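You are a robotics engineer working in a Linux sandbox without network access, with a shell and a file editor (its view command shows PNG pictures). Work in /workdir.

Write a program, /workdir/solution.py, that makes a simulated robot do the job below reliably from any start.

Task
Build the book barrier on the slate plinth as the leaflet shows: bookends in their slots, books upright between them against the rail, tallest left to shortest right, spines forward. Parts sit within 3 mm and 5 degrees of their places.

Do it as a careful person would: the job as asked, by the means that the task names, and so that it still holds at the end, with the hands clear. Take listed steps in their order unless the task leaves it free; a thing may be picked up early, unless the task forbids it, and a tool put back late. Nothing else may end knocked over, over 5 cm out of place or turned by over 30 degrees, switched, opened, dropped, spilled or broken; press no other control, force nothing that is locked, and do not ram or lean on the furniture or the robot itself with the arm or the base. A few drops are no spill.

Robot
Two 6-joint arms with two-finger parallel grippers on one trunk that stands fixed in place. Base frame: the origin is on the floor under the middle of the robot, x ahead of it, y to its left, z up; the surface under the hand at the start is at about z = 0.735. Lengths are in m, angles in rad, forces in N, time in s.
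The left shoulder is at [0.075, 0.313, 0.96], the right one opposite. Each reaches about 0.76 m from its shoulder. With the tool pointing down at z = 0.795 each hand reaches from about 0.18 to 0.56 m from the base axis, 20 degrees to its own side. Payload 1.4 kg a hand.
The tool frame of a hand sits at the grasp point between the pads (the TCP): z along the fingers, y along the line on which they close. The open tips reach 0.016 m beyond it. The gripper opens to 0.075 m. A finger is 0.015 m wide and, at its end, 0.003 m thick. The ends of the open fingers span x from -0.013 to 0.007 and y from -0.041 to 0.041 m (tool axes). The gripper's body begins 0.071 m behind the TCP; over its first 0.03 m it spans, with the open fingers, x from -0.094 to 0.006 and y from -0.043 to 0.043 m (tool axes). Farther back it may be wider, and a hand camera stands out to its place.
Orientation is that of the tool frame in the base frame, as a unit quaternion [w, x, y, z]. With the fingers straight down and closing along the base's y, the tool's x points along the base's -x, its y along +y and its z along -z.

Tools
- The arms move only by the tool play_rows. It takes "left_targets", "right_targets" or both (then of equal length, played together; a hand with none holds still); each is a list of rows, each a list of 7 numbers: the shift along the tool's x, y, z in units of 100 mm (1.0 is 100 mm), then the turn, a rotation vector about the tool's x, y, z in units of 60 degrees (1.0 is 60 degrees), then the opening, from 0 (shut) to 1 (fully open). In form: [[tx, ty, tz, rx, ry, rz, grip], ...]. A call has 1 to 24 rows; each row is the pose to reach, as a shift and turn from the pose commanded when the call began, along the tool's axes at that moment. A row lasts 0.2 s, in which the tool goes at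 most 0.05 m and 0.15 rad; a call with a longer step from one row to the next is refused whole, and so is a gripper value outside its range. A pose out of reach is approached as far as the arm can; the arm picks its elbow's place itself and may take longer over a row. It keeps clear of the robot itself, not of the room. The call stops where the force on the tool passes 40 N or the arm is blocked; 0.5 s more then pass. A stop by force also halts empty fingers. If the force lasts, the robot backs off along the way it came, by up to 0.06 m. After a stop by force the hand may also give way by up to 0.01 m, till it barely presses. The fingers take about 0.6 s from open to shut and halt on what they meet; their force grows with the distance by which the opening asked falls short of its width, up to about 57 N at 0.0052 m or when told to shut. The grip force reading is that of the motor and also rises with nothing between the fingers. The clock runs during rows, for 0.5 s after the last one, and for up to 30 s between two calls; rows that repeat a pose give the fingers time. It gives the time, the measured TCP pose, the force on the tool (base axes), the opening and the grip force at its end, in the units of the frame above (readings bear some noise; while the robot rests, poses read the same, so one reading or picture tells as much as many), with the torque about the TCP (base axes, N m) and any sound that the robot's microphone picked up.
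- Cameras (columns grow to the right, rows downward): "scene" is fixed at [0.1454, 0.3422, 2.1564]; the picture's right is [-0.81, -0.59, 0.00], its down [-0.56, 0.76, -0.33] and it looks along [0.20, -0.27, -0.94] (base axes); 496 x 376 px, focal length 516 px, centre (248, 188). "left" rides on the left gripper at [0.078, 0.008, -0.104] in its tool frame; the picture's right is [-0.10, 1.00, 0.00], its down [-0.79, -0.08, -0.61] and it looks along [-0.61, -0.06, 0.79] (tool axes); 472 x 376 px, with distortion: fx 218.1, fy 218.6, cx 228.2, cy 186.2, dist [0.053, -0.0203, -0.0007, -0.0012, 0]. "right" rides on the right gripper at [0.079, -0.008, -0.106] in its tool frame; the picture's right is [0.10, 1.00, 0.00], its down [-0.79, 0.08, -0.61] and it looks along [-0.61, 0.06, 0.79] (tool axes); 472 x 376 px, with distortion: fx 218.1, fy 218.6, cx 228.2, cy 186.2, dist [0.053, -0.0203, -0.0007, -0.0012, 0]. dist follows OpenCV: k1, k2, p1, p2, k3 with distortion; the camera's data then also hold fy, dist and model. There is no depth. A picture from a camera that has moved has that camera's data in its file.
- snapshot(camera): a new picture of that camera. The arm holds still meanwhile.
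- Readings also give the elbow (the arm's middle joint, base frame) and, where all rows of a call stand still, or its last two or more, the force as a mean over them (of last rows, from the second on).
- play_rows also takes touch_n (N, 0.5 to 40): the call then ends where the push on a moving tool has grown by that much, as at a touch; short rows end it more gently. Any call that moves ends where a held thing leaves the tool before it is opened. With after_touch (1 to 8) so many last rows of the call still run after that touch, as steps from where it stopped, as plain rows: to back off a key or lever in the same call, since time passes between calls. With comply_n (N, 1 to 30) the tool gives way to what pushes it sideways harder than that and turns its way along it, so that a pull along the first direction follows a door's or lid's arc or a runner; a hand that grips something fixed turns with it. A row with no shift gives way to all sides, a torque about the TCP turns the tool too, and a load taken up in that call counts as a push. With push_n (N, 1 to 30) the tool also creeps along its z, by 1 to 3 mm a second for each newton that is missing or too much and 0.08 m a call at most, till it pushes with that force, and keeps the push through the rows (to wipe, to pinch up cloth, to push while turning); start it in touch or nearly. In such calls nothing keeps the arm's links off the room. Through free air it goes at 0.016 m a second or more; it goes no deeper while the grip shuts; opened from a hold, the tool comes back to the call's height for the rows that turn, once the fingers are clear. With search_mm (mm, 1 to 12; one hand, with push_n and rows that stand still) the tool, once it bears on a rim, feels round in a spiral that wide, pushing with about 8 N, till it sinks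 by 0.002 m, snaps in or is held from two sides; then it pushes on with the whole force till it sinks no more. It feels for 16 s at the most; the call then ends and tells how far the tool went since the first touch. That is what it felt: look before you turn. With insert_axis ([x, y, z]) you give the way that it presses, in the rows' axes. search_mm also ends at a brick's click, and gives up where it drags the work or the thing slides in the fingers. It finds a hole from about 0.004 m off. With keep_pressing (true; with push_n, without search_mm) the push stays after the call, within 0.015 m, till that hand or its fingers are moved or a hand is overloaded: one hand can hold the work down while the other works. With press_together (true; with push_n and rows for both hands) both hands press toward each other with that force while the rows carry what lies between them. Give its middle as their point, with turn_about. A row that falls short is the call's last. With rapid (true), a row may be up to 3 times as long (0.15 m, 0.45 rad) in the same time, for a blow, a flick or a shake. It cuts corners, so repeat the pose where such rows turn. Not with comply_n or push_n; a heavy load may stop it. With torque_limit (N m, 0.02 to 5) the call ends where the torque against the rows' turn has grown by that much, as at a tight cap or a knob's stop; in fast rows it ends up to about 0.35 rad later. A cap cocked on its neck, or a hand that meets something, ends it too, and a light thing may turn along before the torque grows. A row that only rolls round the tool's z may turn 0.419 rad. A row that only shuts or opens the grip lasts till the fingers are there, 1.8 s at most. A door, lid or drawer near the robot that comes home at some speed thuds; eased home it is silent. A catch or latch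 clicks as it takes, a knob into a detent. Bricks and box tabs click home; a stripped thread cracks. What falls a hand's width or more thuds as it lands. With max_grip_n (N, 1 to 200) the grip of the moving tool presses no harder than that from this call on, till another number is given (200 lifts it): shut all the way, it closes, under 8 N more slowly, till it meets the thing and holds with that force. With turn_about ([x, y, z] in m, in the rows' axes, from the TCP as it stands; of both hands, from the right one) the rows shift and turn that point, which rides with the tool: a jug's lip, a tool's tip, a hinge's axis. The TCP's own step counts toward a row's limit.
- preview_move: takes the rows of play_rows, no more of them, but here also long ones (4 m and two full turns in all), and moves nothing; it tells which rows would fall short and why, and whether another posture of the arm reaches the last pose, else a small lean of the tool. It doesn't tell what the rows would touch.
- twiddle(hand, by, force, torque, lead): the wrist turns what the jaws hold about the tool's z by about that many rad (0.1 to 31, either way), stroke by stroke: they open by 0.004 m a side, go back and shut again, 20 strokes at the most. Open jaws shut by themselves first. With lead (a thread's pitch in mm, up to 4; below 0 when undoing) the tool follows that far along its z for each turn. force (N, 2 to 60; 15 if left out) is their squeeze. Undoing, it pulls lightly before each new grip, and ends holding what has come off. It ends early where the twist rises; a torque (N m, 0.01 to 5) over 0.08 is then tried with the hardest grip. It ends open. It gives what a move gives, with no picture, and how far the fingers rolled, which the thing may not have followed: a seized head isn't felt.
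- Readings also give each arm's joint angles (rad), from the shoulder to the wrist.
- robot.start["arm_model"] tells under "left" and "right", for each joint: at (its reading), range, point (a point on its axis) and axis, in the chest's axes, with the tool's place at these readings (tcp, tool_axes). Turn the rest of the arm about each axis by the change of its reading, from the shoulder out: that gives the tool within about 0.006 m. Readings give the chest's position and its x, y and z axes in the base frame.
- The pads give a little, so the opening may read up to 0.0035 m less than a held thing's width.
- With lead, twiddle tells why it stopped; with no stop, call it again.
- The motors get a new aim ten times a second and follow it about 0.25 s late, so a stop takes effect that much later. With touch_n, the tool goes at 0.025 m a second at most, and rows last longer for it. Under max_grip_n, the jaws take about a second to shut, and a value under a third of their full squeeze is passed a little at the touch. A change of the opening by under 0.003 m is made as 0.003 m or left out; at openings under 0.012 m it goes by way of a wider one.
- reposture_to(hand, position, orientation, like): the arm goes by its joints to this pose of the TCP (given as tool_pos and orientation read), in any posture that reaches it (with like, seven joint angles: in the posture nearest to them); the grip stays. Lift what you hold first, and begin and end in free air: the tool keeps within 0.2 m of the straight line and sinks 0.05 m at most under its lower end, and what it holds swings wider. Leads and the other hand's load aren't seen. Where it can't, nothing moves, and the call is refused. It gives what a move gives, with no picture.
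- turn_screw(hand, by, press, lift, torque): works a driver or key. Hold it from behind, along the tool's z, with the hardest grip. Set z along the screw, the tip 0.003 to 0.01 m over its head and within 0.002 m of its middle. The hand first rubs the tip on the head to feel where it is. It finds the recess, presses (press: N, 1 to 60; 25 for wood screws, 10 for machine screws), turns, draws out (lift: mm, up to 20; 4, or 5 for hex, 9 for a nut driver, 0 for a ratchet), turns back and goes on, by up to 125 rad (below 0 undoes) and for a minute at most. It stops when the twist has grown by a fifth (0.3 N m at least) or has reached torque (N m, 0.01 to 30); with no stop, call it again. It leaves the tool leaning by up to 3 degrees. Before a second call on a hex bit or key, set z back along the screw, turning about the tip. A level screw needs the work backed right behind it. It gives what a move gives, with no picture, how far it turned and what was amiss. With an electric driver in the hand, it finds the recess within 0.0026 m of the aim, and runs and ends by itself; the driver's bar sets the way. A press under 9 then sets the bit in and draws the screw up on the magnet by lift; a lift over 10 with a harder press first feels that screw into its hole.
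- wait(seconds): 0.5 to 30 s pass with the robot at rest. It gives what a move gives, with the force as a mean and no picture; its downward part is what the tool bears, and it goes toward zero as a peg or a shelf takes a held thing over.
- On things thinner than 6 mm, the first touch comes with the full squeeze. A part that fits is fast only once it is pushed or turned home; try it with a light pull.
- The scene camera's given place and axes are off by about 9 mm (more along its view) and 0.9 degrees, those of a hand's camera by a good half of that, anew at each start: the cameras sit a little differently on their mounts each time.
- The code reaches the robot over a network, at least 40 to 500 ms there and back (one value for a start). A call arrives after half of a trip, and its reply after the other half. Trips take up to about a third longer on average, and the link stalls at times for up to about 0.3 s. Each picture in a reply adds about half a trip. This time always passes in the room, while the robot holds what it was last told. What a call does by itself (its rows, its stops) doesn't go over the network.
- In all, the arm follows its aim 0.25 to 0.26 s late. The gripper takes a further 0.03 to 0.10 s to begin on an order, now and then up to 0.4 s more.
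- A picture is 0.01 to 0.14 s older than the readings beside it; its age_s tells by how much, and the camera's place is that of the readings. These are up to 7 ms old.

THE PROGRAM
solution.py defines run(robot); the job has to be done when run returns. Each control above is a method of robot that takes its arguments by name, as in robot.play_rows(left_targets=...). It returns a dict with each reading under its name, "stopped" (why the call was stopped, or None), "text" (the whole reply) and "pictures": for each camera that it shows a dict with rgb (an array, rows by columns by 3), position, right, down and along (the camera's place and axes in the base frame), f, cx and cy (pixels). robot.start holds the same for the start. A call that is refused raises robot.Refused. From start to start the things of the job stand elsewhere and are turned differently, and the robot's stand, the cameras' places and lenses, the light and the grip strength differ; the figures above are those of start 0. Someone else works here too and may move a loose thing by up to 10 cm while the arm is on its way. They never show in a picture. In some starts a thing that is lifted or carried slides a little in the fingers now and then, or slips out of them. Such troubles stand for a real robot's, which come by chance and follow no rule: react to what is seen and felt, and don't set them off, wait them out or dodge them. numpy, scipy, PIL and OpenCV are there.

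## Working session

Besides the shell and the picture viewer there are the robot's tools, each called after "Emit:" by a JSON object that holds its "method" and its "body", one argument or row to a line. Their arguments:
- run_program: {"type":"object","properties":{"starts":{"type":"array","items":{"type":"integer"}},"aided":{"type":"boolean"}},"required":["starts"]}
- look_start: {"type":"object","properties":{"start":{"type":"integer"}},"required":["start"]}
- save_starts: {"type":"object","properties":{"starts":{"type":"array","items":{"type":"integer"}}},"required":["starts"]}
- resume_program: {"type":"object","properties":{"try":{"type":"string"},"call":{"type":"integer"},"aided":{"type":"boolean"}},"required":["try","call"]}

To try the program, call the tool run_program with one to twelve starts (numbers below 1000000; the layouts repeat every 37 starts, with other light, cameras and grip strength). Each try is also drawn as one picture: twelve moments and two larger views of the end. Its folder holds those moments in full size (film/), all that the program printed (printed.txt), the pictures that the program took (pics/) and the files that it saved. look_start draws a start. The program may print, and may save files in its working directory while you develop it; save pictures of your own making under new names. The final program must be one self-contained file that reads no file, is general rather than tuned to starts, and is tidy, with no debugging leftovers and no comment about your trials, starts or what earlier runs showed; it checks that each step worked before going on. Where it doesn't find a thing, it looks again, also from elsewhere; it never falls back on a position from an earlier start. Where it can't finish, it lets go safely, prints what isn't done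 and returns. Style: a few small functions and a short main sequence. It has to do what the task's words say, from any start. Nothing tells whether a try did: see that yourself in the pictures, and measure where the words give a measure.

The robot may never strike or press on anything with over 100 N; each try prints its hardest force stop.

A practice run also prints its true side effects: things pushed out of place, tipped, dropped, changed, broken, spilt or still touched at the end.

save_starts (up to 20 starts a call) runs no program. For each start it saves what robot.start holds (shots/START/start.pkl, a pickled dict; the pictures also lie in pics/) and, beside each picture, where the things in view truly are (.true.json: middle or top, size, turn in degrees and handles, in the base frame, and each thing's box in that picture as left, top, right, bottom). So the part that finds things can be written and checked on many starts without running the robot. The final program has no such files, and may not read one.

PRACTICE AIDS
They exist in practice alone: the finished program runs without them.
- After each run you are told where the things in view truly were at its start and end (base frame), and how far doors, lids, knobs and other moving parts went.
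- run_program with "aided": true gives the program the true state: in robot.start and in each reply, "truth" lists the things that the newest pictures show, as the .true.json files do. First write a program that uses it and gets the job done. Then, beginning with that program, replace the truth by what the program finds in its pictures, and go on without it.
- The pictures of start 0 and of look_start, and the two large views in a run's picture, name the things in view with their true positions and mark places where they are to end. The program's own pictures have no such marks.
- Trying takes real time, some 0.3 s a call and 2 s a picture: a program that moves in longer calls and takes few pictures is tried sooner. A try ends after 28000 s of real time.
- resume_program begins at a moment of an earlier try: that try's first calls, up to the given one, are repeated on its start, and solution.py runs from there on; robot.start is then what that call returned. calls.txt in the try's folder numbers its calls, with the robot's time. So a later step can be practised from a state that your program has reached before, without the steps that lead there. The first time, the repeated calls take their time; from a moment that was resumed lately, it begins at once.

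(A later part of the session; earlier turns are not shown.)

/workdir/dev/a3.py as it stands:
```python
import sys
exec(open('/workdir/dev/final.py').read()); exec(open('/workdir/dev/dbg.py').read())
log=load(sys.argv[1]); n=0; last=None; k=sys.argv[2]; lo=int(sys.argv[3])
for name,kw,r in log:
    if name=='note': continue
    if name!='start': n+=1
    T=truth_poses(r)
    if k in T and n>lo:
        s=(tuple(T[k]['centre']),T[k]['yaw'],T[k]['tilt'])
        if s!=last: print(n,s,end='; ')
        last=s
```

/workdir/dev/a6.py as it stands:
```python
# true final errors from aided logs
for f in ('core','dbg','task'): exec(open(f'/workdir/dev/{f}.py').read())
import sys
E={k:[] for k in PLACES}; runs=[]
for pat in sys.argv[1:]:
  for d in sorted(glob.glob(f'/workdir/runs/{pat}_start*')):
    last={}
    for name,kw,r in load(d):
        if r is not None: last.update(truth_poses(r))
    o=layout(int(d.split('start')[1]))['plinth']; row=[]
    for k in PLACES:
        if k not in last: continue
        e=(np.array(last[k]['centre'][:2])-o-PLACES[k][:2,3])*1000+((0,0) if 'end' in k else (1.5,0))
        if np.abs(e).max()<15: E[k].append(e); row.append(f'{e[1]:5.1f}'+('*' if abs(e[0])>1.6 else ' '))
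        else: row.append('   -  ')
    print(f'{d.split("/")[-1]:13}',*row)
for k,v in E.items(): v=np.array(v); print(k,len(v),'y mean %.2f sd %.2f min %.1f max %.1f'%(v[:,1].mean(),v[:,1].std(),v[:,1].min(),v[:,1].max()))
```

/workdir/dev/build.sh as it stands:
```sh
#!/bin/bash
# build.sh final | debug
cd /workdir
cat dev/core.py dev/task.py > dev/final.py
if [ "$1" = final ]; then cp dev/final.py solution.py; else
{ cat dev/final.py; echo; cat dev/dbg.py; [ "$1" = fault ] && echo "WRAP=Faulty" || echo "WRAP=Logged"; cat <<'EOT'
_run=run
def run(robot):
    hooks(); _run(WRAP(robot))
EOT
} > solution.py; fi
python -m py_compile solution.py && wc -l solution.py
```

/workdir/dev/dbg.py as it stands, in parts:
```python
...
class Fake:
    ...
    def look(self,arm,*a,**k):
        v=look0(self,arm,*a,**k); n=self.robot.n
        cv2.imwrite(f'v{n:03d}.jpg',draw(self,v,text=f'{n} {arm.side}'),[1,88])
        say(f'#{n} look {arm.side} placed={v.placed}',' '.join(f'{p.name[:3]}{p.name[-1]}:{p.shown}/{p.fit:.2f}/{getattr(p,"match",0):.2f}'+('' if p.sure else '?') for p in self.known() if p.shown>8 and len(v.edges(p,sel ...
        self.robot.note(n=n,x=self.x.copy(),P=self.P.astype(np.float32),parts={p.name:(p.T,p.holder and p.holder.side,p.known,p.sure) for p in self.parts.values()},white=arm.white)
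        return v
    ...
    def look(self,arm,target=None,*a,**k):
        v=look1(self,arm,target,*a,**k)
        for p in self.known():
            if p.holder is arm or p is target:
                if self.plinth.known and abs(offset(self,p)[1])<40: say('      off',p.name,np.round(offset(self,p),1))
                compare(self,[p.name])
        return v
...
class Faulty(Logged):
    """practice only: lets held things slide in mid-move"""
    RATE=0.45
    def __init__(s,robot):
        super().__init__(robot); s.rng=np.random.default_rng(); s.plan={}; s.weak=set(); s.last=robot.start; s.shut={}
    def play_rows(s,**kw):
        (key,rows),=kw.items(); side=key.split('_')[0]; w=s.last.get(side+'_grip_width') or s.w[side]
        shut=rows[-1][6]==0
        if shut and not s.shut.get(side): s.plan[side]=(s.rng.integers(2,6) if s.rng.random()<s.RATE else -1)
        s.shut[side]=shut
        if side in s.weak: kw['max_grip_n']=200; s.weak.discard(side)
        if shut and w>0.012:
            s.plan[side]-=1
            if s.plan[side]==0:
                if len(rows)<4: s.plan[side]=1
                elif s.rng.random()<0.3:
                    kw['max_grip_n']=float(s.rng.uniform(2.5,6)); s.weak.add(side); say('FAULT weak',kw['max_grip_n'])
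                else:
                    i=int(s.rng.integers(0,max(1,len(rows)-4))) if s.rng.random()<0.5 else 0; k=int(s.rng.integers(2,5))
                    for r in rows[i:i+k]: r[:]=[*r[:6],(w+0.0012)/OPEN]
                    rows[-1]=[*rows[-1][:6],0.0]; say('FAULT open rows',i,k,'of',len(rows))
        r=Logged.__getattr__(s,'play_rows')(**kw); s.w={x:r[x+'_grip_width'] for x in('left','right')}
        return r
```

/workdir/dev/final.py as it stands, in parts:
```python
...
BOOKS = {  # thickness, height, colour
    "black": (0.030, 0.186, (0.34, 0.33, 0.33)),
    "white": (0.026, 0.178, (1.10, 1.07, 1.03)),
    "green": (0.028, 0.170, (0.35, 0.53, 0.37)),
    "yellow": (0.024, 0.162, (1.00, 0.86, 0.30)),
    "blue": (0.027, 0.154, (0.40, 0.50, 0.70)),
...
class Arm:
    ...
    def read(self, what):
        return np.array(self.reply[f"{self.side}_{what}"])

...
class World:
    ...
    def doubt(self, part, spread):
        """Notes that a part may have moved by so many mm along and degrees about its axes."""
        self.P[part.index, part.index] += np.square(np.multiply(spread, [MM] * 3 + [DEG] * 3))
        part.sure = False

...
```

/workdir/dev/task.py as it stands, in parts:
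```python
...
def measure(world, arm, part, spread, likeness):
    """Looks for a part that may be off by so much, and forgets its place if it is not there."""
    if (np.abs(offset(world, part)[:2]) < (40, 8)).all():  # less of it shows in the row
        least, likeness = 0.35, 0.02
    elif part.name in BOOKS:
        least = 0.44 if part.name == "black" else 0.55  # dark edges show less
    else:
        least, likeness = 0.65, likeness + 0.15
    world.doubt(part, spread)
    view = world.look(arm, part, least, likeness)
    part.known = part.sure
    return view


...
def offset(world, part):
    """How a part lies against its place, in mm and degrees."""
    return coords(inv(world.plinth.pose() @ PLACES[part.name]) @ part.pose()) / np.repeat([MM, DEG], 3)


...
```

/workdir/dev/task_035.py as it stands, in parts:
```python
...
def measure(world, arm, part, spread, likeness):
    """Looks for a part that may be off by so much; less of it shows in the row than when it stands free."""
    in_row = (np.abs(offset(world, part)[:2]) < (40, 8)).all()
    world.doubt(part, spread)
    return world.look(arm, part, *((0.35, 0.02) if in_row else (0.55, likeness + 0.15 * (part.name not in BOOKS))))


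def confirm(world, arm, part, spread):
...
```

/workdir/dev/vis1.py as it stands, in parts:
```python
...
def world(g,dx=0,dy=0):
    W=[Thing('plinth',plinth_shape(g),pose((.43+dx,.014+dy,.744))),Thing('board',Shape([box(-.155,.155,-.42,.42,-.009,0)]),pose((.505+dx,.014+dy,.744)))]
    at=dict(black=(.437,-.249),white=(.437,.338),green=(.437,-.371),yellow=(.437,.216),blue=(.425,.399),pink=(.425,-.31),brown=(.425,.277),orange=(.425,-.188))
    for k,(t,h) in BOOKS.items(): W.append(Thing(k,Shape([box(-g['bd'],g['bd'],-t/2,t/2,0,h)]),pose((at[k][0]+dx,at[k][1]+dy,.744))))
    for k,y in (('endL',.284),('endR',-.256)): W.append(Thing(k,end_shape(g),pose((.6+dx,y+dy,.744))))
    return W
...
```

```bash
cd /workdir && python dev/a6.py 026 027 028 029 031 035 036 037 > /tmp/e.txt; tail -10 /tmp/e.txt; awk '{m=0; for(i=2;i<=NF;i++){v=$i; gsub(/\*/,"",v); if(v!="-" && (v+0>=2 || v+0<=-2)) m=1}; if(m && $1 ~ /start/) print}' /tmp/e.txt; grep -h "== done" runs/0{26,27,28,29,31,35,36,37}*/notes.txt | awk '{gsub(/[\[\]]/," "); if ($3!="left" && $3!="right" && ($5>2||$5<-2)) print}' | cut -c1-60
```

```text
left bookend 79 y mean 0.16 sd 0.50 min -0.4 max 0.6
black 76 y mean -0.00 sd 0.80 min -2.2 max 1.8
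white 74 y mean 0.00 sd 0.66 min -1.0 max 1.0
green 74 y mean 0.66 sd 0.68 min -0.8 max 2.2
yellow 73 y mean 0.70 sd 0.73 min -0.6 max 2.4
blue 73 y mean 0.06 sd 0.73 min -1.9 max 2.1
pink 71 y mean 0.63 sd 0.84 min -2.2 max 1.8
brown 71 y mean 0.61 sd 0.81 min -1.0 max 2.0
orange 71 y mean 0.19 sd 0.65 min -1.3 max 1.7
right bookend 68 y mean 0.05 sd 0.82 min -5.6 max 0.4
026_start16     0.6   -1.2   -1.0   -0.8    0.4    2.1    1.8    2.0   -0.3    0.4 
026_start25    -0.4   -2.2   -1.0   -0.8    0.4    1.1   -1.2    0.0   -0.3   -0.6 
026_start26     0.6   -1.2    0.0    0.2    1.4    0.1    0.8    2.0   -1.3   -0.6 
026_start28     0.6    0.8    0.0    1.2    1.4    1.1    0.8    2.0    0.7   -0.6 
026_start4     -0.4   -0.2    1.0    0.2    0.4    0.1   -2.2   -1.0   -0.3    0.4 
027_start19    -0.4   -0.2    1.0    1.2    0.4    0.1    0.8    2.0   -0.3    0.4 
028_start36     0.6    0.8    0.0    1.2    1.4    1.1    1.8    2.0    0.7    0.4 
028_start37    -0.4   -0.2    0.0    1.2    1.4    1.1    1.8    2.0   -0.3    0.4 
028_start59    -0.4    0.8    1.0    2.2    0.4    0.1    0.8    1.0   -0.3    0.4 
029_start50     0.6    0.8   -1.0    0.2    0.4    0.1    0.8    2.0    0.7   -0.6 
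029_start53     0.6    0.8    0.0    1.2    2.4    1.1    1.8    1.0   -0.3    0.4 
029_start60     0.6    0.8    1.0    1.2    0.4   -0.9   -0.2    1.0    1.7   -5.6*
035_start67     0.6   -2.2   -1.0    0.2    1.4    0.1    0.8    2.0    1.7   -0.6 
035_start75     0.6   -0.2    1.0    2.2    1.4    0.1   -0.2    0.0    0.7     -  
036_start83     0.6   -1.2   -1.0    0.2    0.4    0.1    1.8    2.0   -0.3    0.4 
037_start88     0.6   -0.2    1.0    2.2    2.4   -0.9    0.8    1.0    0.7    0.4 
037_start91     0.6    0.8    0.0    1.2    2.4    0.1   -0.2    1.0    0.7    0.4 
037_start93    -0.4   -0.2    0.0    1.2    2.4    1.1    1.8    0.0   -0.3    0.4 
037_start95    -0.4   -0.2    1.0    2.2    0.4    0.1    0.8    1.0    0.7    0.4 
== done blue   0.1 -2.2  0.   0.   0.   0.   cpu 104 wall 75
== done brown  -0.1 -2.2  0.  -0.  -0.   0.   cpu 132 wall 9
== done orange   0.  -3.6  0.   0.   0.   0.2  cpu 154 wall 
== done brown  -0.1 -2.2  0.   0.   0.  -0.   cpu 130 wall 9
== done black   0.  -3.3  0.   0.   0.   0.   cpu 96 wall 64
== done yellow  0.  2.1 0.  0.  0.  0.   cpu 111 wall 850
```

```bash
cd /workdir && python - <<'EOF'
s=open('dev/task.py').read()
def rep(a,b):
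    global s
    assert s.count(a)==1,(s.count(a),a)
    s=s.replace(a,b)
rep('''    if (np.abs(offset(world, part)[:2]) < (40, 8)).all():  # less of it shows in the row
        least, likeness = 0.35, 0.02
    elif part.name in BOOKS:
        least = 0.44 if part.name == "black" else 0.55  # dark edges show less
    else:
        least, likeness = 0.65, likeness + 0.15
    world.doubt(part, spread)
    view = world.look(arm, part, least, likeness)
''','''    in_row = (np.abs(offset(world, part)[:2]) < (40, 8)).all()
    least = 0.35 if in_row else 0.44 if part.name == "black" else 0.55  # hidden and dark edges show less
    world.doubt(part, spread)
    view = world.look(arm, part, least, 0.02 if in_row else likeness if part.name in BOOKS else 0.38)
''')
open('dev/task.py','w').write(s)
s=open('dev/dbg.py').read()
rep("s.plan[side]=(s.rng.integers(2,6) if s.rng.random()<s.RATE else -1)","s.plan[side]=((2 if s.rng.random()<0.4 else s.rng.integers(5,15)) if s.rng.random()<s.RATE else -1)")
rep("if len(rows)<4: s.plan[side]=1","if len(rows)<4 or s.z[side]>0.95: s.plan[side]=1")
rep("s.w={x:r[x+'_grip_width'] for x in('left','right')}","s.w={x:r[x+'_grip_width'] for x in('left','right')}; s.z={x:r[x+'_tool_pos'][2] for x in('left','right')}")
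rep("RATE=0.45","RATE=0.5")
open('dev/dbg.py','w').write(s)
EOF
dev/build.sh fault
```

```text
1346 solution.py
```

Emit:
{"method": "run_program", "body": {
  "starts": [97,98,99,1,9,22,27,2,10,13],
  "aided": true
}}

```text
start 97: the program ran to its end; ended at 842 s after 575 calls; force stops 0; side effects: none; picture: runs/038_start97/film.png
truly, at the start (base frame, m): granite bookend middle [0.6, 0.334, 0.826], turned -90.0 degrees; granite bookend middle [0.6, -0.206, 0.826], turned -90.0 degrees; black pocket book middle [0.437, -0.199, 0.837], turned -90.0 degrees; white pocket book middle [0.437, 0.388, 0.833], turned -90.0 degrees; green pocket book middle [0.437, -0.321, 0.829], turned -90.0 degrees; yellow pocket book middle [0.437, 0.266, 0.825], turned -90.0 degrees; blue pocket book middle [0.425, 0.449, 0.821], turned -90.0 degrees; pink pocket book middle [0.425, -0.26, 0.817], turned -90.0 degrees; brown pocket book middle [0.425, 0.327, 0.813], turned -90.0 degrees; orange pocket book middle [0.425, -0.138, 0.809], turned -90.0 degrees
truly, at the end (base frame, m): granite bookend middle [0.425, 0.184, 0.837], turned -90.0 degrees; granite bookend middle [0.425, -0.055, 0.837], turned -90.0 degrees; black pocket book middle [0.428, 0.159, 0.861], turned -91.0 degrees; white pocket book middle [0.428, 0.129, 0.857], turned -90.0 degrees; green pocket book middle [0.428, 0.102, 0.853], turned -90.0 degrees; yellow pocket book middle [0.428, 0.075, 0.849], turned -90.0 degrees; blue pocket book middle [0.428, 0.047, 0.845], turned -90.0 degrees; pink pocket book middle [0.428, 0.021, 0.841], turned -90.0 degrees; brown pocket book middle [0.428, -0.005, 0.837], turned -90.0 degrees; orange pocket book middle [0.428, -0.033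, 0.833], turned -90.0 degrees; slate plinth middle [0.43, 0.064, 0.77], turned -90.0 degrees
truly, parts that move: brown shipping box left bottom flap turns from 90 (shut) to 0 (open) degrees: 0 at the start, 0 to 0 on the way, 0 at the end; brown shipping box front bottom flap turns from 90 (shut) to 0 (open) degrees: 0 at the start, 0 to 0 on the way, 0 at the end
The barrier stands; all parts are in place.

start 98: the program ran to its end; ended at 1240 s after 773 calls; force stops 0; side effects: none; picture: runs/038_start98/film.png
truly, at the start (base frame, m): granite bookend middle [0.6, 0.334, 0.826], turned -90.0 degrees; granite bookend middle [0.6, -0.206, 0.826], turned -90.0 degrees; black pocket book middle [0.437, -0.199, 0.837], turned -90.0 degrees; white pocket book middle [0.437, 0.388, 0.833], turned -90.0 degrees; green pocket book middle [0.437, -0.321, 0.829], turned -90.0 degrees; yellow pocket book middle [0.437, 0.266, 0.825], turned -90.0 degrees; blue pocket book middle [0.425, 0.449, 0.821], turned -90.0 degrees; pink pocket book middle [0.425, -0.26, 0.817], turned -90.0 degrees; brown pocket book middle [0.425, 0.327, 0.813], turned -90.0 degrees; orange pocket book middle [0.425, -0.138, 0.809], turned -90.0 degrees; slate plinth middle [0.43, 0.064, 0.77], turned -90.0 degrees; green project board middle [0.505, 0.064, 0.745], turned -90.0 degrees; brown shipping box back bottom flap middle [0.361, -0.241, 0.612], turned to 0.0 degrees (shut 90.0, open 0.0)
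truly, at the end (base frame, m): granite bookend middle [0.425, 0.184, 0.837], turned -91.0 degrees; granite bookend middle [0.425, -0.055, 0.837], turned -90.0 degrees; black pocket book middle [0.428, 0.158, 0.861], turned -90.0 degrees; white pocket book middle [0.428, 0.129, 0.857], turned -90.0 degrees; green pocket book middle [0.428, 0.101, 0.853], turned -90.0 degrees; yellow pocket book middle [0.428, 0.075, 0.849], turned -90.0 degrees; blue pocket book middle [0.428, 0.048, 0.845], turned -90.0 degrees; pink pocket book middle [0.428, 0.022, 0.841], turned -90.0 degrees; brown pocket book middle [0.428, -0.003, 0.837], turned -91.0 degrees; orange pocket book middle [0.428, -0.031, 0.833], turned -90.0 degrees; slate plinth middle [0.43, 0.064, 0.77], turned -90.0 degrees; brown shipping box back bottom flap middle [0.361, -0.241, 0.612], turned to 0.0 degrees (shut 90.0, open 0.0)
truly, parts that move: brown shipping box back bottom flap turns from 90 (shut) to 0 (open) degrees: 0 at the start, 0 to 0 on the way, 0 at the end; brown shipping box left bottom flap turns from 90 (shut) to 0 (open) degrees: 0 at the start, 0 to 0 on the way, 0 at the end; brown shipping box front bottom flap turns from 90 (shut) to 0 (open) degrees: 0 at the start, 0 to 0 on the way, 0 at the end
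Starting over with the yellow: the yellow has slipped in the fingers.
Starting over with the yellow: the right arm cannot reach.
Starting over with the brown: the brown has slipped in the fingers.
Starting over with the orange: stopped in row 3 (right hand): the held thing left the tool; the commanded pose is now the measured one.
The barrier stands; all parts are in place.

start 99: the program ran to its end; ended at 872 s after 543 calls; force stops 0; side effects: none; picture: runs/038_start99/film.png
truly, at the start (base frame, m): granite bookend middle [0.6, 0.334, 0.826], turned -90.0 degrees; granite bookend middle [0.6, -0.206, 0.826], turned -90.0 degrees; black pocket book middle [0.437, -0.199, 0.837], turned -90.0 degrees; white pocket book middle [0.437, 0.388, 0.833], turned -90.0 degrees; green pocket book middle [0.437, -0.321, 0.829], turned -90.0 degrees; yellow pocket book middle [0.437, 0.266, 0.825], turned -90.0 degrees; blue pocket book middle [0.425, 0.449, 0.821], turned -90.0 degrees; pink pocket book middle [0.425, -0.26, 0.817], turned -90.0 degrees; brown pocket book middle [0.425, 0.327, 0.813], turned -90.0 degrees; orange pocket book middle [0.425, -0.138, 0.809], turned -90.0 degrees; slate plinth middle [0.43, 0.064, 0.77], turned -90.0 degrees; old mobile phone middle [0.376, 0.209, 0.619], turned 0.0 degrees; green project board middle [0.505, 0.064, 0.745], turned -90.0 degrees; label feeder middle [0.458, 0.41, 0.646], turned 0.0 degrees; small brown board middle [0.458, 0.299, 0.604], turned 0.0 degrees
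truly, at the end (base frame, m): granite bookend middle [0.425, 0.183, 0.837], turned -90.0 degrees; granite bookend middle [0.425, -0.056, 0.837], turned -90.0 degrees; black pocket book middle [0.428, 0.159, 0.861], turned -90.0 degrees; white pocket book middle [0.428, 0.128, 0.857], turned -90.0 degrees; green pocket book middle [0.428, 0.101, 0.853], turned -90.0 degrees; yellow pocket book middle [0.428, 0.074, 0.849], turned -90.0 degrees; blue pocket book middle [0.428, 0.047, 0.845], turned -90.0 degrees; pink pocket book middle [0.428, 0.02, 0.841], turned -90.0 degrees; brown pocket book middle [0.428, -0.006, 0.837], turned -90.0 degrees; orange pocket book middle [0.428, -0.032, 0.833], turned -90.0 degrees; label feeder middle [0.458, 0.41, 0.646], turned 0.0 degrees; slate plinth middle [0.43, 0.064, 0.77], turned -90.0 degrees; old mobile phone middle [0.376, 0.209, 0.619], turned 0.0 degrees
Starting over with the yellow: stopped in row 8 (left hand): the held thing left the tool; the commanded pose is now the measured one.
The barrier stands; all parts are in place.

start 1: the program ran to its end; ended at 959 s after 554 calls; force stops 0; side effects: none; picture: runs/038_start1/film.png
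truly, at the start (base frame, m): granite bookend middle [0.65, 0.284, 0.826], turned -90.0 degrees; granite bookend middle [0.65, -0.256, 0.826], turned -90.0 degrees; black pocket book middle [0.487, -0.249, 0.837], turned -90.0 degrees; white pocket book middle [0.487, 0.338, 0.833], turned -90.0 degrees; green pocket book middle [0.487, -0.371, 0.829], turned -90.0 degrees; yellow pocket book middle [0.487, 0.216, 0.825], turned -90.0 degrees; blue pocket book middle [0.475, 0.399, 0.821], turned -90.0 degrees; pink pocket book middle [0.475, -0.31, 0.817], turned -90.0 degrees; brown pocket book middle [0.475, 0.277, 0.813], turned -90.0 degrees; orange pocket book middle [0.475, -0.188, 0.809], turned -90.0 degrees
truly, at the end (base frame, m): granite bookend middle [0.475, 0.134, 0.837], turned -90.0 degrees; granite bookend middle [0.475, -0.105, 0.837], turned -90.0 degrees; black pocket book middle [0.478, 0.108, 0.861], turned -90.0 degrees; white pocket book middle [0.478, 0.079, 0.857], turned -90.0 degrees; green pocket book middle [0.478, 0.051, 0.853], turned -90.0 degrees; yellow pocket book middle [0.478, 0.024, 0.849], turned -90.0 degrees; blue pocket book middle [0.478, -0.002, 0.845], turned -90.0 degrees; pink pocket book middle [0.478, -0.029, 0.841], turned -90.0 degrees; brown pocket book middle [0.478, -0.055, 0.837], turned -90.0 degrees; orange pocket book middle [0.478, -0.083, 0.833], turned -90.0 degrees; brown shipping box back bottom flap middle [0.411, -0.291, 0.612], turned to 0.0 degrees (shut 90.0, open 0.0)
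truly, parts that move: brown shipping box left bottom flap turns from 90 (shut) to 0 (open) degrees: 0 at the start, 0 to 0 on the way, 0 at the end; brown shipping box front bottom flap turns from 90 (shut) to 0 (open) degrees: 0 at the start, 0 to 0 on the way, 0 at the end; brown shipping box back bottom flap turns from 90 (shut) to 0 (open) degrees: 0 at the start, 0 to 0 on the way, 0 at the end
Starting over with the right bookend: the right bookend has slipped in the fingers.
The barrier stands; all parts are in place.

start 9: the program ran to its end; ended at 929 s after 676 calls; force stops 0; side effects: none; picture: runs/038_start9/film.png
truly, at the start (base frame, m): granite bookend middle [0.65, 0.284, 0.826], turned -90.0 degrees; granite bookend middle [0.65, -0.256, 0.826], turned -90.0 degrees; black pocket book middle [0.487, -0.249, 0.837], turned -90.0 degrees; white pocket book middle [0.487, 0.338, 0.833], turned -90.0 degrees; green pocket book middle [0.487, -0.371, 0.829], turned -90.0 degrees; yellow pocket book middle [0.487, 0.216, 0.825], turned -90.0 degrees; blue pocket book middle [0.475, 0.399, 0.821], turned -90.0 degrees; pink pocket book middle [0.475, -0.31, 0.817], turned -90.0 degrees; brown pocket book middle [0.475, 0.277, 0.813], turned -90.0 degrees; orange pocket book middle [0.475, -0.188, 0.809], turned -90.0 degrees; brown shipping box back bottom flap middle [0.411, -0.291, 0.612], turned to 0.0 degrees (shut 90.0, open 0.0)
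truly, at the end (base frame, m): granite bookend middle [0.475, 0.134, 0.837], turned -90.0 degrees; granite bookend middle [0.475, -0.105, 0.837], turned -90.0 degrees; black pocket book middle [0.478, 0.109, 0.861], turned -90.0 degrees; white pocket book middle [0.478, 0.081, 0.857], turned -91.0 degrees; green pocket book middle [0.478, 0.051, 0.853], turned -91.0 degrees; yellow pocket book middle [0.478, 0.024, 0.849], turned -91.0 degrees; blue pocket book middle [0.478, -0.002, 0.845], turned -91.0 degrees; pink pocket book middle [0.478, -0.028, 0.841], turned -91.0 degrees; brown pocket book middle [0.478, -0.053, 0.837], turned -91.0 degrees; orange pocket book middle [0.478, -0.082, 0.833], turned -90.0 degrees; brown shipping box back bottom flap middle [0.411, -0.291, 0.612], turned to 0.0 degrees (shut 90.0, open 0.0)
truly, parts that move: brown shipping box back bottom flap turns from 90 (shut) to 0 (open) degrees: 0 at the start, 0 to 0 on the way, 0 at the end; brown shipping box left bottom flap turns from 90 (shut) to 0 (open) degrees: 0 at the start, 0 to 0 on the way, 0 at the end; brown shipping box front bottom flap turns from 90 (shut) to 0 (open) degrees: 0 at the start, 0 to 0 on the way, 0 at the end
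Starting over with the left bookend: stopped in row 4 (left hand): the held thing left the tool; the commanded pose is now the measured one.
Not seen in place: brown.

start 22: the program ran to its end; ended at 1296 s after 861 calls; force stops 0; side effects: none; picture: runs/038_start22/film.png
truly, at the start (base frame, m): granite bookend middle [0.65, 0.334, 0.826], turned -90.0 degrees; granite bookend middle [0.65, -0.206, 0.826], turned -90.0 degrees; black pocket book middle [0.487, -0.199, 0.837], turned -90.0 degrees; white pocket book middle [0.487, 0.388, 0.833], turned -90.0 degrees; green pocket book middle [0.487, -0.321, 0.829], turned -90.0 degrees; yellow pocket book middle [0.487, 0.266, 0.825], turned -90.0 degrees; blue pocket book middle [0.475, 0.449, 0.821], turned -90.0 degrees; pink pocket book middle [0.475, -0.26, 0.817], turned -90.0 degrees; brown pocket book middle [0.475, 0.327, 0.813], turned -90.0 degrees; orange pocket book middle [0.475, -0.138, 0.809], turned -90.0 degrees; brown shipping box back bottom flap middle [0.411, -0.241, 0.612], turned to 0.0 degrees (shut 90.0, open 0.0)
truly, at the end (base frame, m): granite bookend middle [0.475, 0.183, 0.837], turned -90.0 degrees; granite bookend middle [0.475, -0.055, 0.837], turned -91.0 degrees; black pocket book middle [0.478, 0.159, 0.861], turned -90.0 degrees; white pocket book middle [0.478, 0.13, 0.857], turned -90.0 degrees; green pocket book middle [0.478, 0.103, 0.853], turned -90.0 degrees; yellow pocket book middle [0.478, 0.077, 0.849], turned -90.0 degrees; blue pocket book middle [0.478, 0.049, 0.845], turned -90.0 degrees; pink pocket book middle [0.478, 0.023, 0.841], turned -90.0 degrees; brown pocket book middle [0.478, -0.004, 0.837], turned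 -90.0 degrees; orange pocket book middle [0.478, -0.032, 0.833], turned -90.0 degrees; slate plinth middle [0.48, 0.064, 0.77], turned -90.0 degrees
truly, parts that move: brown shipping box back bottom flap turns from 90 (shut) to 0 (open) degrees: 0 at the start, 0 to 0 on the way, 0 at the end; brown shipping box left bottom flap turns from 90 (shut) to 0 (open) degrees: 0 at the start, 0 to 0 on the way, 0 at the end; brown shipping box front bottom flap turns from 90 (shut) to 0 (open) degrees: 0 at the start, 0 to 0 on the way, 0 at the end
Starting over with the left bookend: the left bookend has slipped in the fingers.
Starting over with the orange: the orange has slipped in the fingers.
The barrier stands; all parts are in place.

start 27: the program ran to its end; ended at 425 s after 260 calls; force stops 0; side effects: none; picture: runs/038_start27/film.png
truly, at the start (base frame, m): granite bookend middle [0.65, 0.334, 0.826], turned -90.0 degrees; granite bookend middle [0.65, -0.206, 0.826], turned -90.0 degrees; black pocket book middle [0.487, -0.199, 0.837], turned -90.0 degrees; white pocket book middle [0.487, 0.388, 0.833], turned -90.0 degrees; green pocket book middle [0.487, -0.321, 0.829], turned -90.0 degrees; yellow pocket book middle [0.487, 0.266, 0.825], turned -90.0 degrees; blue pocket book middle [0.475, 0.449, 0.821], turned -90.0 degrees; pink pocket book middle [0.475, -0.26, 0.817], turned -90.0 degrees; brown pocket book middle [0.475, 0.327, 0.813], turned -90.0 degrees; orange pocket book middle [0.475, -0.138, 0.809], turned -90.0 degrees; brown shipping box back bottom flap middle [0.411, -0.241, 0.612], turned to 0.0 degrees (shut 90.0, open 0.0)
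truly, at the end (base frame, m): granite bookend middle [0.466, 0.103, 0.777], turned 157.0 degrees; granite bookend middle [0.65, -0.206, 0.826], turned -90.0 degrees; black pocket book middle [0.487, -0.199, 0.837], turned -90.0 degrees; white pocket book middle [0.487, 0.388, 0.833], turned -90.0 degrees; green pocket book middle [0.487, -0.321, 0.829], turned -90.0 degrees; yellow pocket book middle [0.487, 0.266, 0.825], turned -90.0 degrees; blue pocket book middle [0.475, 0.449, 0.821], turned -90.0 degrees; pink pocket book middle [0.475, -0.26, 0.817], turned -90.0 degrees; brown pocket book middle [0.475, 0.327, 0.813], turned -90.0 degrees; orange pocket book middle [0.475, -0.138, 0.809], turned -90.0 degrees; slate plinth middle [0.48, 0.064, 0.77], turned -90.0 degrees
truly, parts that move: brown shipping box back bottom flap turns from 90 (shut) to 0 (open) degrees: 0 at the start, 0 to 0 on the way, 0 at the end; brown shipping box left bottom flap turns from 90 (shut) to 0 (open) degrees: 0 at the start, 0 to 0 on the way, 0 at the end; brown shipping box front bottom flap turns from 90 (shut) to 0 (open) degrees: 0 at the start, 0 to 0 on the way, 0 at the end
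Starting over with the left bookend: the left bookend has slipped in the fingers.
Starting over with the left bookend: cannot find the left bookend.
Starting over with the left bookend: cannot find the left bookend.
Starting over with the left bookend: cannot find the left bookend.
Starting over with the left bookend: cannot find the left bookend.
Starting over with the left bookend: cannot find the left bookend.
Starting over with the left bookend: cannot find the left bookend.
Starting over with the left bookend: cannot find the left bookend.
Starting over with the left bookend: cannot find the left bookend.
Starting over with the left bookend: cannot find the left bookend.
Starting over with the left bookend: cannot find the left bookend.
Starting over with the left bookend: cannot find the left bookend.
Stopped: the left bookend could not be placed.
Not seen in place: left bookend, black, white, green, yellow, blue, pink, brown, orange, right bookend.

start 2: the program ran to its end; ended at 1051 s after 692 calls; force stops 0; side effects: none; picture: runs/038_start2/film.png
truly, at the start (base frame, m): granite bookend middle [0.6, 0.284, 0.826], turned -90.0 degrees; granite bookend middle [0.6, -0.256, 0.826], turned -90.0 degrees; black pocket book middle [0.437, -0.249, 0.837], turned -90.0 degrees; white pocket book middle [0.437, 0.338, 0.833], turned -90.0 degrees; green pocket book middle [0.437, -0.371, 0.829], turned -90.0 degrees; yellow pocket book middle [0.437, 0.216, 0.825], turned -90.0 degrees; blue pocket book middle [0.425, 0.399, 0.821], turned -90.0 degrees; pink pocket book middle [0.425, -0.31, 0.817], turned -90.0 degrees; brown pocket book middle [0.425, 0.277, 0.813], turned -90.0 degrees; orange pocket book middle [0.425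, -0.188, 0.809], turned -90.0 degrees
truly, at the end (base frame, m): granite bookend middle [0.425, 0.134, 0.837], turned -90.0 degrees; granite bookend middle [0.425, -0.105, 0.837], turned -90.0 degrees; black pocket book middle [0.428, 0.107, 0.861], turned -91.0 degrees; white pocket book middle [0.428, 0.079, 0.857], turned -91.0 degrees; green pocket book middle [0.428, 0.051, 0.853], turned -90.0 degrees; yellow pocket book middle [0.428, 0.024, 0.849], turned -90.0 degrees; blue pocket book middle [0.428, -0.001, 0.845], turned -90.0 degrees; pink pocket book middle [0.428, -0.027, 0.841], turned -90.0 degrees; brown pocket book middle [0.428, -0.054, 0.837], turned -90.0 degrees; orange pocket book middle [0.428, -0.082, 0.833], turned -90.0 degrees
truly, parts that move: brown shipping box left bottom flap turns from 90 (shut) to 0 (open) degrees: 0 at the start, 0 to 0 on the way, 0 at the end; brown shipping box front bottom flap turns from 90 (shut) to 0 (open) degrees: 0 at the start, 0 to 0 on the way, 0 at the end
The barrier stands; all parts are in place.

start 10: the program ran to its end; ended at 534 s after 372 calls; force stops 0; side effects: none; picture: runs/038_start10/film.png
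truly, at the start (base frame, m): granite bookend middle [0.6, 0.284, 0.826], turned -90.0 degrees; granite bookend middle [0.6, -0.256, 0.826], turned -90.0 degrees; black pocket book middle [0.437, -0.249, 0.837], turned -90.0 degrees; white pocket book middle [0.437, 0.338, 0.833], turned -90.0 degrees; green pocket book middle [0.437, -0.371, 0.829], turned -90.0 degrees; yellow pocket book middle [0.437, 0.216, 0.825], turned -90.0 degrees; blue pocket book middle [0.425, 0.399, 0.821], turned -90.0 degrees; pink pocket book middle [0.425, -0.31, 0.817], turned -90.0 degrees; brown pocket book middle [0.425, 0.277, 0.813], turned -90.0 degrees; orange pocket book middle [0.425, -0.188, 0.809], turned -90.0 degrees
truly, at the end (base frame, m): granite bookend middle [0.426, 0.133, 0.844], turned -90.0 degrees; granite bookend middle [0.6, -0.256, 0.826], turned -90.0 degrees; black pocket book middle [0.437, -0.249, 0.837], turned -90.0 degrees; white pocket book middle [0.437, 0.338, 0.833], turned -90.0 degrees; green pocket book middle [0.437, -0.371, 0.829], turned -90.0 degrees; yellow pocket book middle [0.437, 0.216, 0.825], turned -90.0 degrees; blue pocket book middle [0.425, 0.399, 0.821], turned -90.0 degrees; pink pocket book middle [0.425, -0.31, 0.817], turned -90.0 degrees; brown pocket book middle [0.425, 0.277, 0.813], turned -90.0 degrees; orange pocket book middle [0.425, -0.188, 0.809], turned -90.0 degrees
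truly, parts that move: brown shipping box left bottom flap turns from 90 (shut) to 0 (open) degrees: 0 at the start, 0 to 0 on the way, 0 at the end; brown shipping box left wall turns from 90 (shut) to 0 (open) degrees: 2 at the start, 2 to 2 on the way, 2 at the end; brown shipping box front bottom flap turns from 90 (shut) to 0 (open) degrees: 0 at the start, 0 to 0 on the way, 0 at the end
Starting over with the left bookend: stopped in row 3 (left hand): the held thing left the tool; the commanded pose is now the measured one.
Starting over with the left bookend: stopped in row 4 (left hand): the held thing left the tool; the commanded pose is now the measured one.
Starting over with the left bookend: the left bookend has slipped in the fingers.
Starting over with the left bookend: the left bookend does not go into its slot.
Starting over with the left bookend: the left bookend is not where it was.
Starting over with the left bookend: the left bookend has slipped in the fingers.
Starting over with the left bookend: cannot find the left bookend.
Starting over with the left bookend: the left bookend is not where it was.
Starting over with the left bookend: the left bookend is not where it was.
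Starting over with the left bookend: the left bookend is not where it was.
Starting over with the left bookend: the left bookend is not where it was.
Starting over with the left bookend: cannot find the left bookend.
Stopped: the left bookend could not be placed.
Not seen in place: left bookend, black, white, green, yellow, blue, pink, brown, orange, right bookend.

start 13: the program ran to its end; ended at 992 s after 647 calls; force stops 0; side effects: none; picture: runs/038_start13/film.png
truly, at the start (base frame, m): granite bookend middle [0.65, 0.284, 0.826], turned -90.0 degrees; granite bookend middle [0.65, -0.256, 0.826], turned -90.0 degrees; black pocket book middle [0.487, -0.249, 0.837], turned -90.0 degrees; white pocket book middle [0.487, 0.338, 0.833], turned -90.0 degrees; green pocket book middle [0.487, -0.371, 0.829], turned -90.0 degrees; yellow pocket book middle [0.487, 0.216, 0.825], turned -90.0 degrees; blue pocket book middle [0.475, 0.399, 0.821], turned -90.0 degrees; pink pocket book middle [0.475, -0.31, 0.817], turned -90.0 degrees; brown pocket book middle [0.475, 0.277, 0.813], turned -90.0 degrees; orange pocket book middle [0.475, -0.188, 0.809], turned -90.0 degrees; brown shipping box back bottom flap middle [0.411, -0.291, 0.612], turned to 0.0 degrees (shut 90.0, open 0.0)
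truly, at the end (base frame, m): granite bookend middle [0.475, 0.134, 0.837], turned -90.0 degrees; granite bookend middle [0.475, -0.105, 0.837], turned -90.0 degrees; black pocket book middle [0.478, 0.107, 0.861], turned -90.0 degrees; white pocket book middle [0.478, 0.079, 0.857], turned -90.0 degrees; green pocket book middle [0.478, 0.052, 0.853], turned -90.0 degrees; yellow pocket book middle [0.478, 0.026, 0.849], turned -90.0 degrees; blue pocket book middle [0.478, -0.003, 0.845], turned -90.0 degrees; pink pocket book middle [0.478, -0.028, 0.841], turned -90.0 degrees; brown pocket book middle [0.478, -0.055, 0.837], turned -90.0 degrees; orange pocket book middle [0.478, -0.081, 0.833], turned -90.0 degrees
truly, parts that move: brown shipping box back bottom flap turns from 90 (shut) to 0 (open) degrees: 0 at the start, 0 to 0 on the way, 0 at the end; brown shipping box left bottom flap turns from 90 (shut) to 0 (open) degrees: 0 at the start, 0 to 0 on the way, 0 at the end; brown shipping box front bottom flap turns from 90 (shut) to 0 (open) degrees: 0 at the start, 0 to 0 on the way, 0 at the end
Starting over with the pink: the pink has slipped in the fingers.
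The barrier stands; all parts are in place.
```

```bash
cd /workdir && grep -n "FAULT\|!! [bgip]\|PRINT" runs/038_start10/notes.txt | head -40 | cut -c1-120; python dev/a3.py runs/038_start10 "left bookend" 25 | tr ';' '\n' | sed 's/[()]//g' | awk '{printf "%s|", $0} END {print ""}' | cut -c1-3800
```

```text
65:!! bring stopped in row 3 (left hand): the held thing left the tool; the commanded pose is now the measured one
66:!! insert stopped in row 3 (left hand): the held thing left the tool; the commanded pose is now the measured one
67:PRINT Starting over with the left bookend: stopped in row 3 (left hand): the held thing left the tool; the commanded 
104:!! bring stopped in row 4 (left hand): the held thing left the tool; the commanded pose is now the measured one
105:!! insert stopped in row 4 (left hand): the held thing left the tool; the commanded pose is now the measured one
106:PRINT Starting over with the left bookend: stopped in row 4 (left hand): the held thing left the tool; the commanded
167:FAULT open rows 0 4 of 4
171:!! insert the left bookend has slipped in the fingers
172:PRINT Starting over with the left bookend: the left bookend has slipped in the fingers.
197:FAULT weak 3.566443065766236
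400:!! insert the left bookend does not go into its slot
401:PRINT Starting over with the left bookend: the left bookend does not go into its slot.
422:!! grip_end the left bookend is not where it was
423:PRINT Starting over with the left bookend: the left bookend is not where it was.
462:FAULT open rows 2 3 of 7
465:!! pick_up the left bookend has slipped in the fingers
466:!! grip_end the left bookend has slipped in the fingers
467:PRINT Starting over with the left bookend: the left bookend has slipped in the fingers.
489:PRINT Starting over with the left bookend: cannot find the left bookend.
521:!! grip_end the left bookend is not where it was
522:PRINT Starting over with the left bookend: the left bookend is not where it was.
555:!! grip_end the left bookend is not where it was
556:PRINT Starting over with the left bookend: the left bookend is not where it was.
588:!! grip_end the left bookend is not where it was
589:PRINT Starting over with the left bookend: the left bookend is not where it was.
620:!! grip_end the left bookend is not where it was
621:PRINT Starting over with the left bookend: the left bookend is not where it was.
659:PRINT Starting over with the left bookend: cannot find the left bookend.
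660:!! install the left bookend could not be placed
661:PRINT Stopped: the left bookend could not be placed.
665:PRINT Not seen in place: left bookend, black, white, green, yellow, blue, pink, brown, orange, right bookend.
26 0.6, 0.284, 0.826, -90.0, 0| 33 0.6, 0.285, 0.827, -90.0, 0| 35 0.597, 0.284, 0.836, -90.0, 1| 37 0.592, 0.284, 0.826, -90.0, 0| 49 0.592, 0.283, 0.827, -90.0, 0| 51 0.588, 0.283, 0.835, -90.0, 1| 53 0.586, 0.283, 0.856, -90.0, 2| 55 0.603, 0.181, 0.864, -90.0, 3| 57 0.594, 0.18, 0.826, -91.0, 0| 71 0.59, 0.181, 0.833, -91.0, 1| 73 0.591, 0.18, 0.898, -91.0, 1| 75 0.507, 0.171, 0.901, -91.0, 3| 77 0.424, 0.159, 0.906, -91.0, 4| 79 0.422, 0.159, 0.88, -91.0, 4| 81 0.419, 0.157, 0.87, -90.0, 9| 83 0.424, 0.152, 0.863, -90.0, 9| 84 0.422, 0.142, 0.859, -90.0, 9| 85 0.417, 0.144, 0.849, -89.0, 9| 86 0.417, 0.144, 0.848, -89.0, 9| 88 0.431, 0.138, 0.847, -90.0, 5| 89 0.425, 0.133, 0.837, -90.0, 0| 103 0.425, 0.133, 0.837, -89.0, 0| 105 0.423, 0.133, 0.84, -89.0, 2| 107 0.424, 0.132, 0.885, -89.0, 2| 109 0.416, 0.158, 0.887, -91.0, 3| 111 0.417, 0.157, 0.864, -91.0, 2| 113 0.417, 0.157, 0.858, -90.0, 9| 115 0.418, 0.149, 0.853, -91.0, 9| 116 0.417, 0.144, 0.849, -90.0, 8| 118 0.418, 0.144, 0.848, -90.0, 8| 120 0.433, 0.138, 0.844, -90.0, 6| 121 0.431, 0.135, 0.84, -90.0, 4| 122 0.427, 0.133, 0.839, -90.0, 2| 124 0.426, 0.133, 0.838, -89.0, 0| 126 0.426, 0.133, 0.837, -91.0, 0| 128 0.426, 0.133, 0.838, -90.0, 0| 130 0.425, 0.133, 0.853, -90.0, 1| 131 0.415, 0.156, 0.858, -90.0, 9| 133 0.418, 0.15, 0.854, -90.0, 9| 134 0.418, 0.143, 0.848, -89.0, 8| 136 0.419, 0.143, 0.848, -89.0, 9| 138 0.433, 0.138, 0.844, -89.0, 7| 139 0.431, 0.135, 0.841, -90.0, 4| 140 0.427, 0.134, 0.839, -89.0, 2| 142 0.427, 0.133, 0.839, -89.0, 2| 144 0.428, 0.133, 0.839, -91.0, 2| 146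 0.428, 0.134, 0.839, -90.0, 2| 148 0.427, 0.132, 0.854, -90.0, 1| 149 0.415, 0.155, 0.858, -90.0, 11| 151 0.418, 0.15, 0.855, -90.0, 11| 152 0.417, 0.144, 0.853, -90.0, 10| 153 0.415, 0.144, 0.847, -90.0, 10| 156 0.435, 0.139, 0.843, -89.0, 8| 157 0.433, 0.136, 0.842, -90.0, 6| 158 0.429, 0.134, 0.84, -89.0, 4| 160 0.429, 0.133, 0.84, -89.0, 3| 162 0.43, 0.134, 0.84, -90.0, 3| 164 0.429, 0.134, 0.84, -90.0, 4| 166 0.429, 0.133, 0.853, -90.0, 3| 167 0.411, 0.155, 0.858, -90.0, 13| 169 0.417, 0.15, 0.856, -90.0, 12| 170 0.415, 0.142, 0.846, -89.0, 11| 171 0.416, 0.142, 0.846, -89.0, 11| 172 0.416, 0.143, 0.846, -89.0, 11| 174 0.435, 0.138, 0.844, -90.0, 9| 175 0.434, 0.136, 0.842, -89.0, 7| 176 0.431, 0.134, 0.841, -89.0, 4| 178 0.431, 0.133, 0.841, -89.0, 4| 180 0.431, 0.134, 0.841, -91.0, 4| 182 0.429, 0.133, 0.84, -90.0, 3| 184 0.43, 0.133, 0.854, -90.0, 3| 185 0.412, 0.155, 0.858, -90.0, 12| 187 0.416, 0.152, 0.856, -90.0, 12| 188 0.414, 0.141, 0.846, -89.0, 11| 190 0.414, 0.143, 0.846, -89.0, 12| 192 0.433, 0.138, 0.844, -89.0, 9| 193 0.434, 0.135, 0.842, -89.0, 7| 194 0.431, 0.134, 0.841, -89.0, 5| 196 0.43, 0.133, 0.84, -89.0, 4| 198 0.431, 0.133, 0.84, -90.0, 4| 200 0.43, 0.133, 0.84, -90.0, 4| 202 0.43, 0.132, 0.855, -90.0, 4| 203 0.431, 0.132, 0.884, -90.0, 3| 204 0.421, 0.132, 0.851, -88.0, 6| 205 0.42, 0.133, 0.847, -89.0, 6| 206 0.421, 0.133, 0.846, -89.0, 7| 208 0.425, 0.133, 0.844, -89.0, 10| 240 0.426, 0.136, 0.844, -91.0, 11| 242 0.426, 0.133, 0.844, -90.0, 10| |
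```

```bash
cd /workdir && n=$(grep -n "FAULT" runs/038_start27/notes.txt | head -1 | cut -d: -f1); sed -n "$((n-8)),$((n+26))p" runs/038_start27/notes.txt | cut -c1-180;  python dev/a3.py runs/038_start27 "left bookend" 40 | tr ';' '\n' | sed 's/[()]//g' | awk '{printf "%s|", $0} END {print ""}' | cut -c1-1500
```

```text
#47 look left placed=True plih:71/0.84/0.39 whie:31/0.82/0.37 yelw:132/0.75/0.61 bron:83/0.88/0.57 lefd:96/0.91/0.86?
      off left bookend [-11.1  27.3  35.7   0.3   4.6  -0.1]
      left bookend: est [ -9.2 146.3 128.9] rot [ 0.3  4.6 -0.1]  true [ -8. 146. 129.] yaw 0.0 tilt 2  diff [-1.2  0.3 -0.1]
#48 l at [482.4 227.1 938.7] err [-1.8 -1.  -3.1] [ 0.1  0.7 -0.1] F [ 1.   0.4 -5.5] g 0.0178
      imprint 0.85 SLID [-1.8  0.  -0.5  0.   0.6 -0. ]
#49 look left placed=True plih:86/0.71/0.55 whie:33/0.81/0.35 yelw:138/0.71/0.64 bron:79/0.85/0.53 lefd:97/0.85/0.82?
      off left bookend [-14.1  12.7  32.7  -7.8   5.5  -0.3]
      left bookend: est [-11.  143.2 125. ] rot [-7.8  5.5 -0.3]  true [ -9. 143. 125.] yaw 0.0 tilt 8  diff [-2.   0.2  0. ]
FAULT open rows 0 2 of 4
#50 l at [501.6 215.5 954.8] err [17.6 -3.6 24.2] [-1.7 -5.1 -0. ] F [ 2.9 -0.7  0.8] g 0.0
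#51 l at [500.6 204.5 955.2] err [16.5 -4.6 26.7] [-1.7 -5.4 -0.2] F [ 0.   0.3 -0.1] g 0.0
#52 l at [497.3 205.2 947.5] err [13.2 -3.9 23.9] [-1.6 -4.5 -0.3] F [-0.2  0.3  1.1] g 0.0
#53 l at [494.3 218.4 937.9] err [10.3  7.  17.2] [ 1.1 -3.5  1.1] F [1.1 0.  0.6] g 0.0
      imprint 0.23 SLID [ 13.8  -0.  -12.   -0.   -4.8   0. ]
!! insert the left bookend has slipped in the fingers
PRINT Starting over with the left bookend: the left bookend has slipped in the fingers.
>> put_back left bookend
>> let_go left bookend
#55 l at [494.1 218.7 936.6]  F [-0.5 -0.4 -0.3] g 0.034
#56 l at [493.3 217.9 967.9] err [-0.8 -0.9 -4. ] [ 0.   0.4 -0.1] F [-0.2 -0.1 -1.4] g 0.034
#57 l at [ 300.5  379.5 1026.4] err [ 0.5 -0.5 -3.6] [-0.1  0.3  0.3] F [-0.4 -0.6  0.2] g 0.0749
#58 r at [ 299.5 -380.7 1028.6] err [-0.5 -0.7 -1.4] [-0.3  0.4 -0.4] F [-1.2  0.   0. ] g 0.0749
>> inspect left bookend
#59 l at [433.6 152.4 976.3] err [-2.1  0.6 -1.7] [-0.1  0.5 -0.4] F [-1.2  0.5 -0.4] g 0.0749
#60 look left placed=True plih:49/0.77/0.45 whie:120/0.76/0.52 yelw:108/0.82/0.64 blue:77/0.82/0.45 bron:79/0.83/0.59 lefd:104/0.19/0.02?
      off left bookend [13.   9.5 13.   0.   0.   1. ]
      left bookend: est [  8.2 128.9 106.5] rot [0. 0. 1.]  true [-14.  39.  33.] yaw 67.0 tilt 90  diff [22.2 89.9 73.5]
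      search left bookend [(0.01, 0.49, 0.511), (0.0, 0.573, 0.544), (-0.0, 0.601, 0.573)]
PRINT Starting over with the left bookend: cannot find the left bookend.
#61 l at [433.8 151.6 992.1] err [-0.4  0.8 -3. ] [-0.   0.2  0.3] F [-0.1 -0.2 -0.9] g 0.0749
#62 l at [ 299.6  379.4 1027.6] err [-0.4 -0.6 -2.4] [-0.3  0.2  0.2] F [ 0.   0.2 -0.6] g 0.0749
>> survey
#63 l at [ 319.4   61.1 1020.2] err [-0.6  1.1  0.2] [ 0.2 -0.2 -0.1] F [-1.6  2.9 -1.4] g 0.0749
#64 look left placed=True plih:166/0.80/0.44 blak:102/0.71/0.34 whie:53/0.75/0.54 gren:29/0.81/0.47 yelw:113/0.77/0.59 pink:51/0.80/0.69 bron:97/0.77/0.56 orae:89/0.86/0.53
#65 l at [ 379.2   19.3 1001. ] err [-0.8 -0.7  1. ] [-0.5 -0.1 -0.2] F [ 2.4 -2.5  1.6] g 0.0749
41 0.607, 0.192, 0.893, -91.0, 3| 42 0.472, 0.211, 0.902, -90.0, 5| 44 0.473, 0.21, 0.878, -90.0, 4| 46 0.472, 0.21, 0.873, -90.0, 2| 48 0.471, 0.207, 0.869, -90.0, 8| 50 0.466, 0.104, 0.78, -98.0, 88| 51 0.466, 0.103, 0.777, 157.0, 90| |
```

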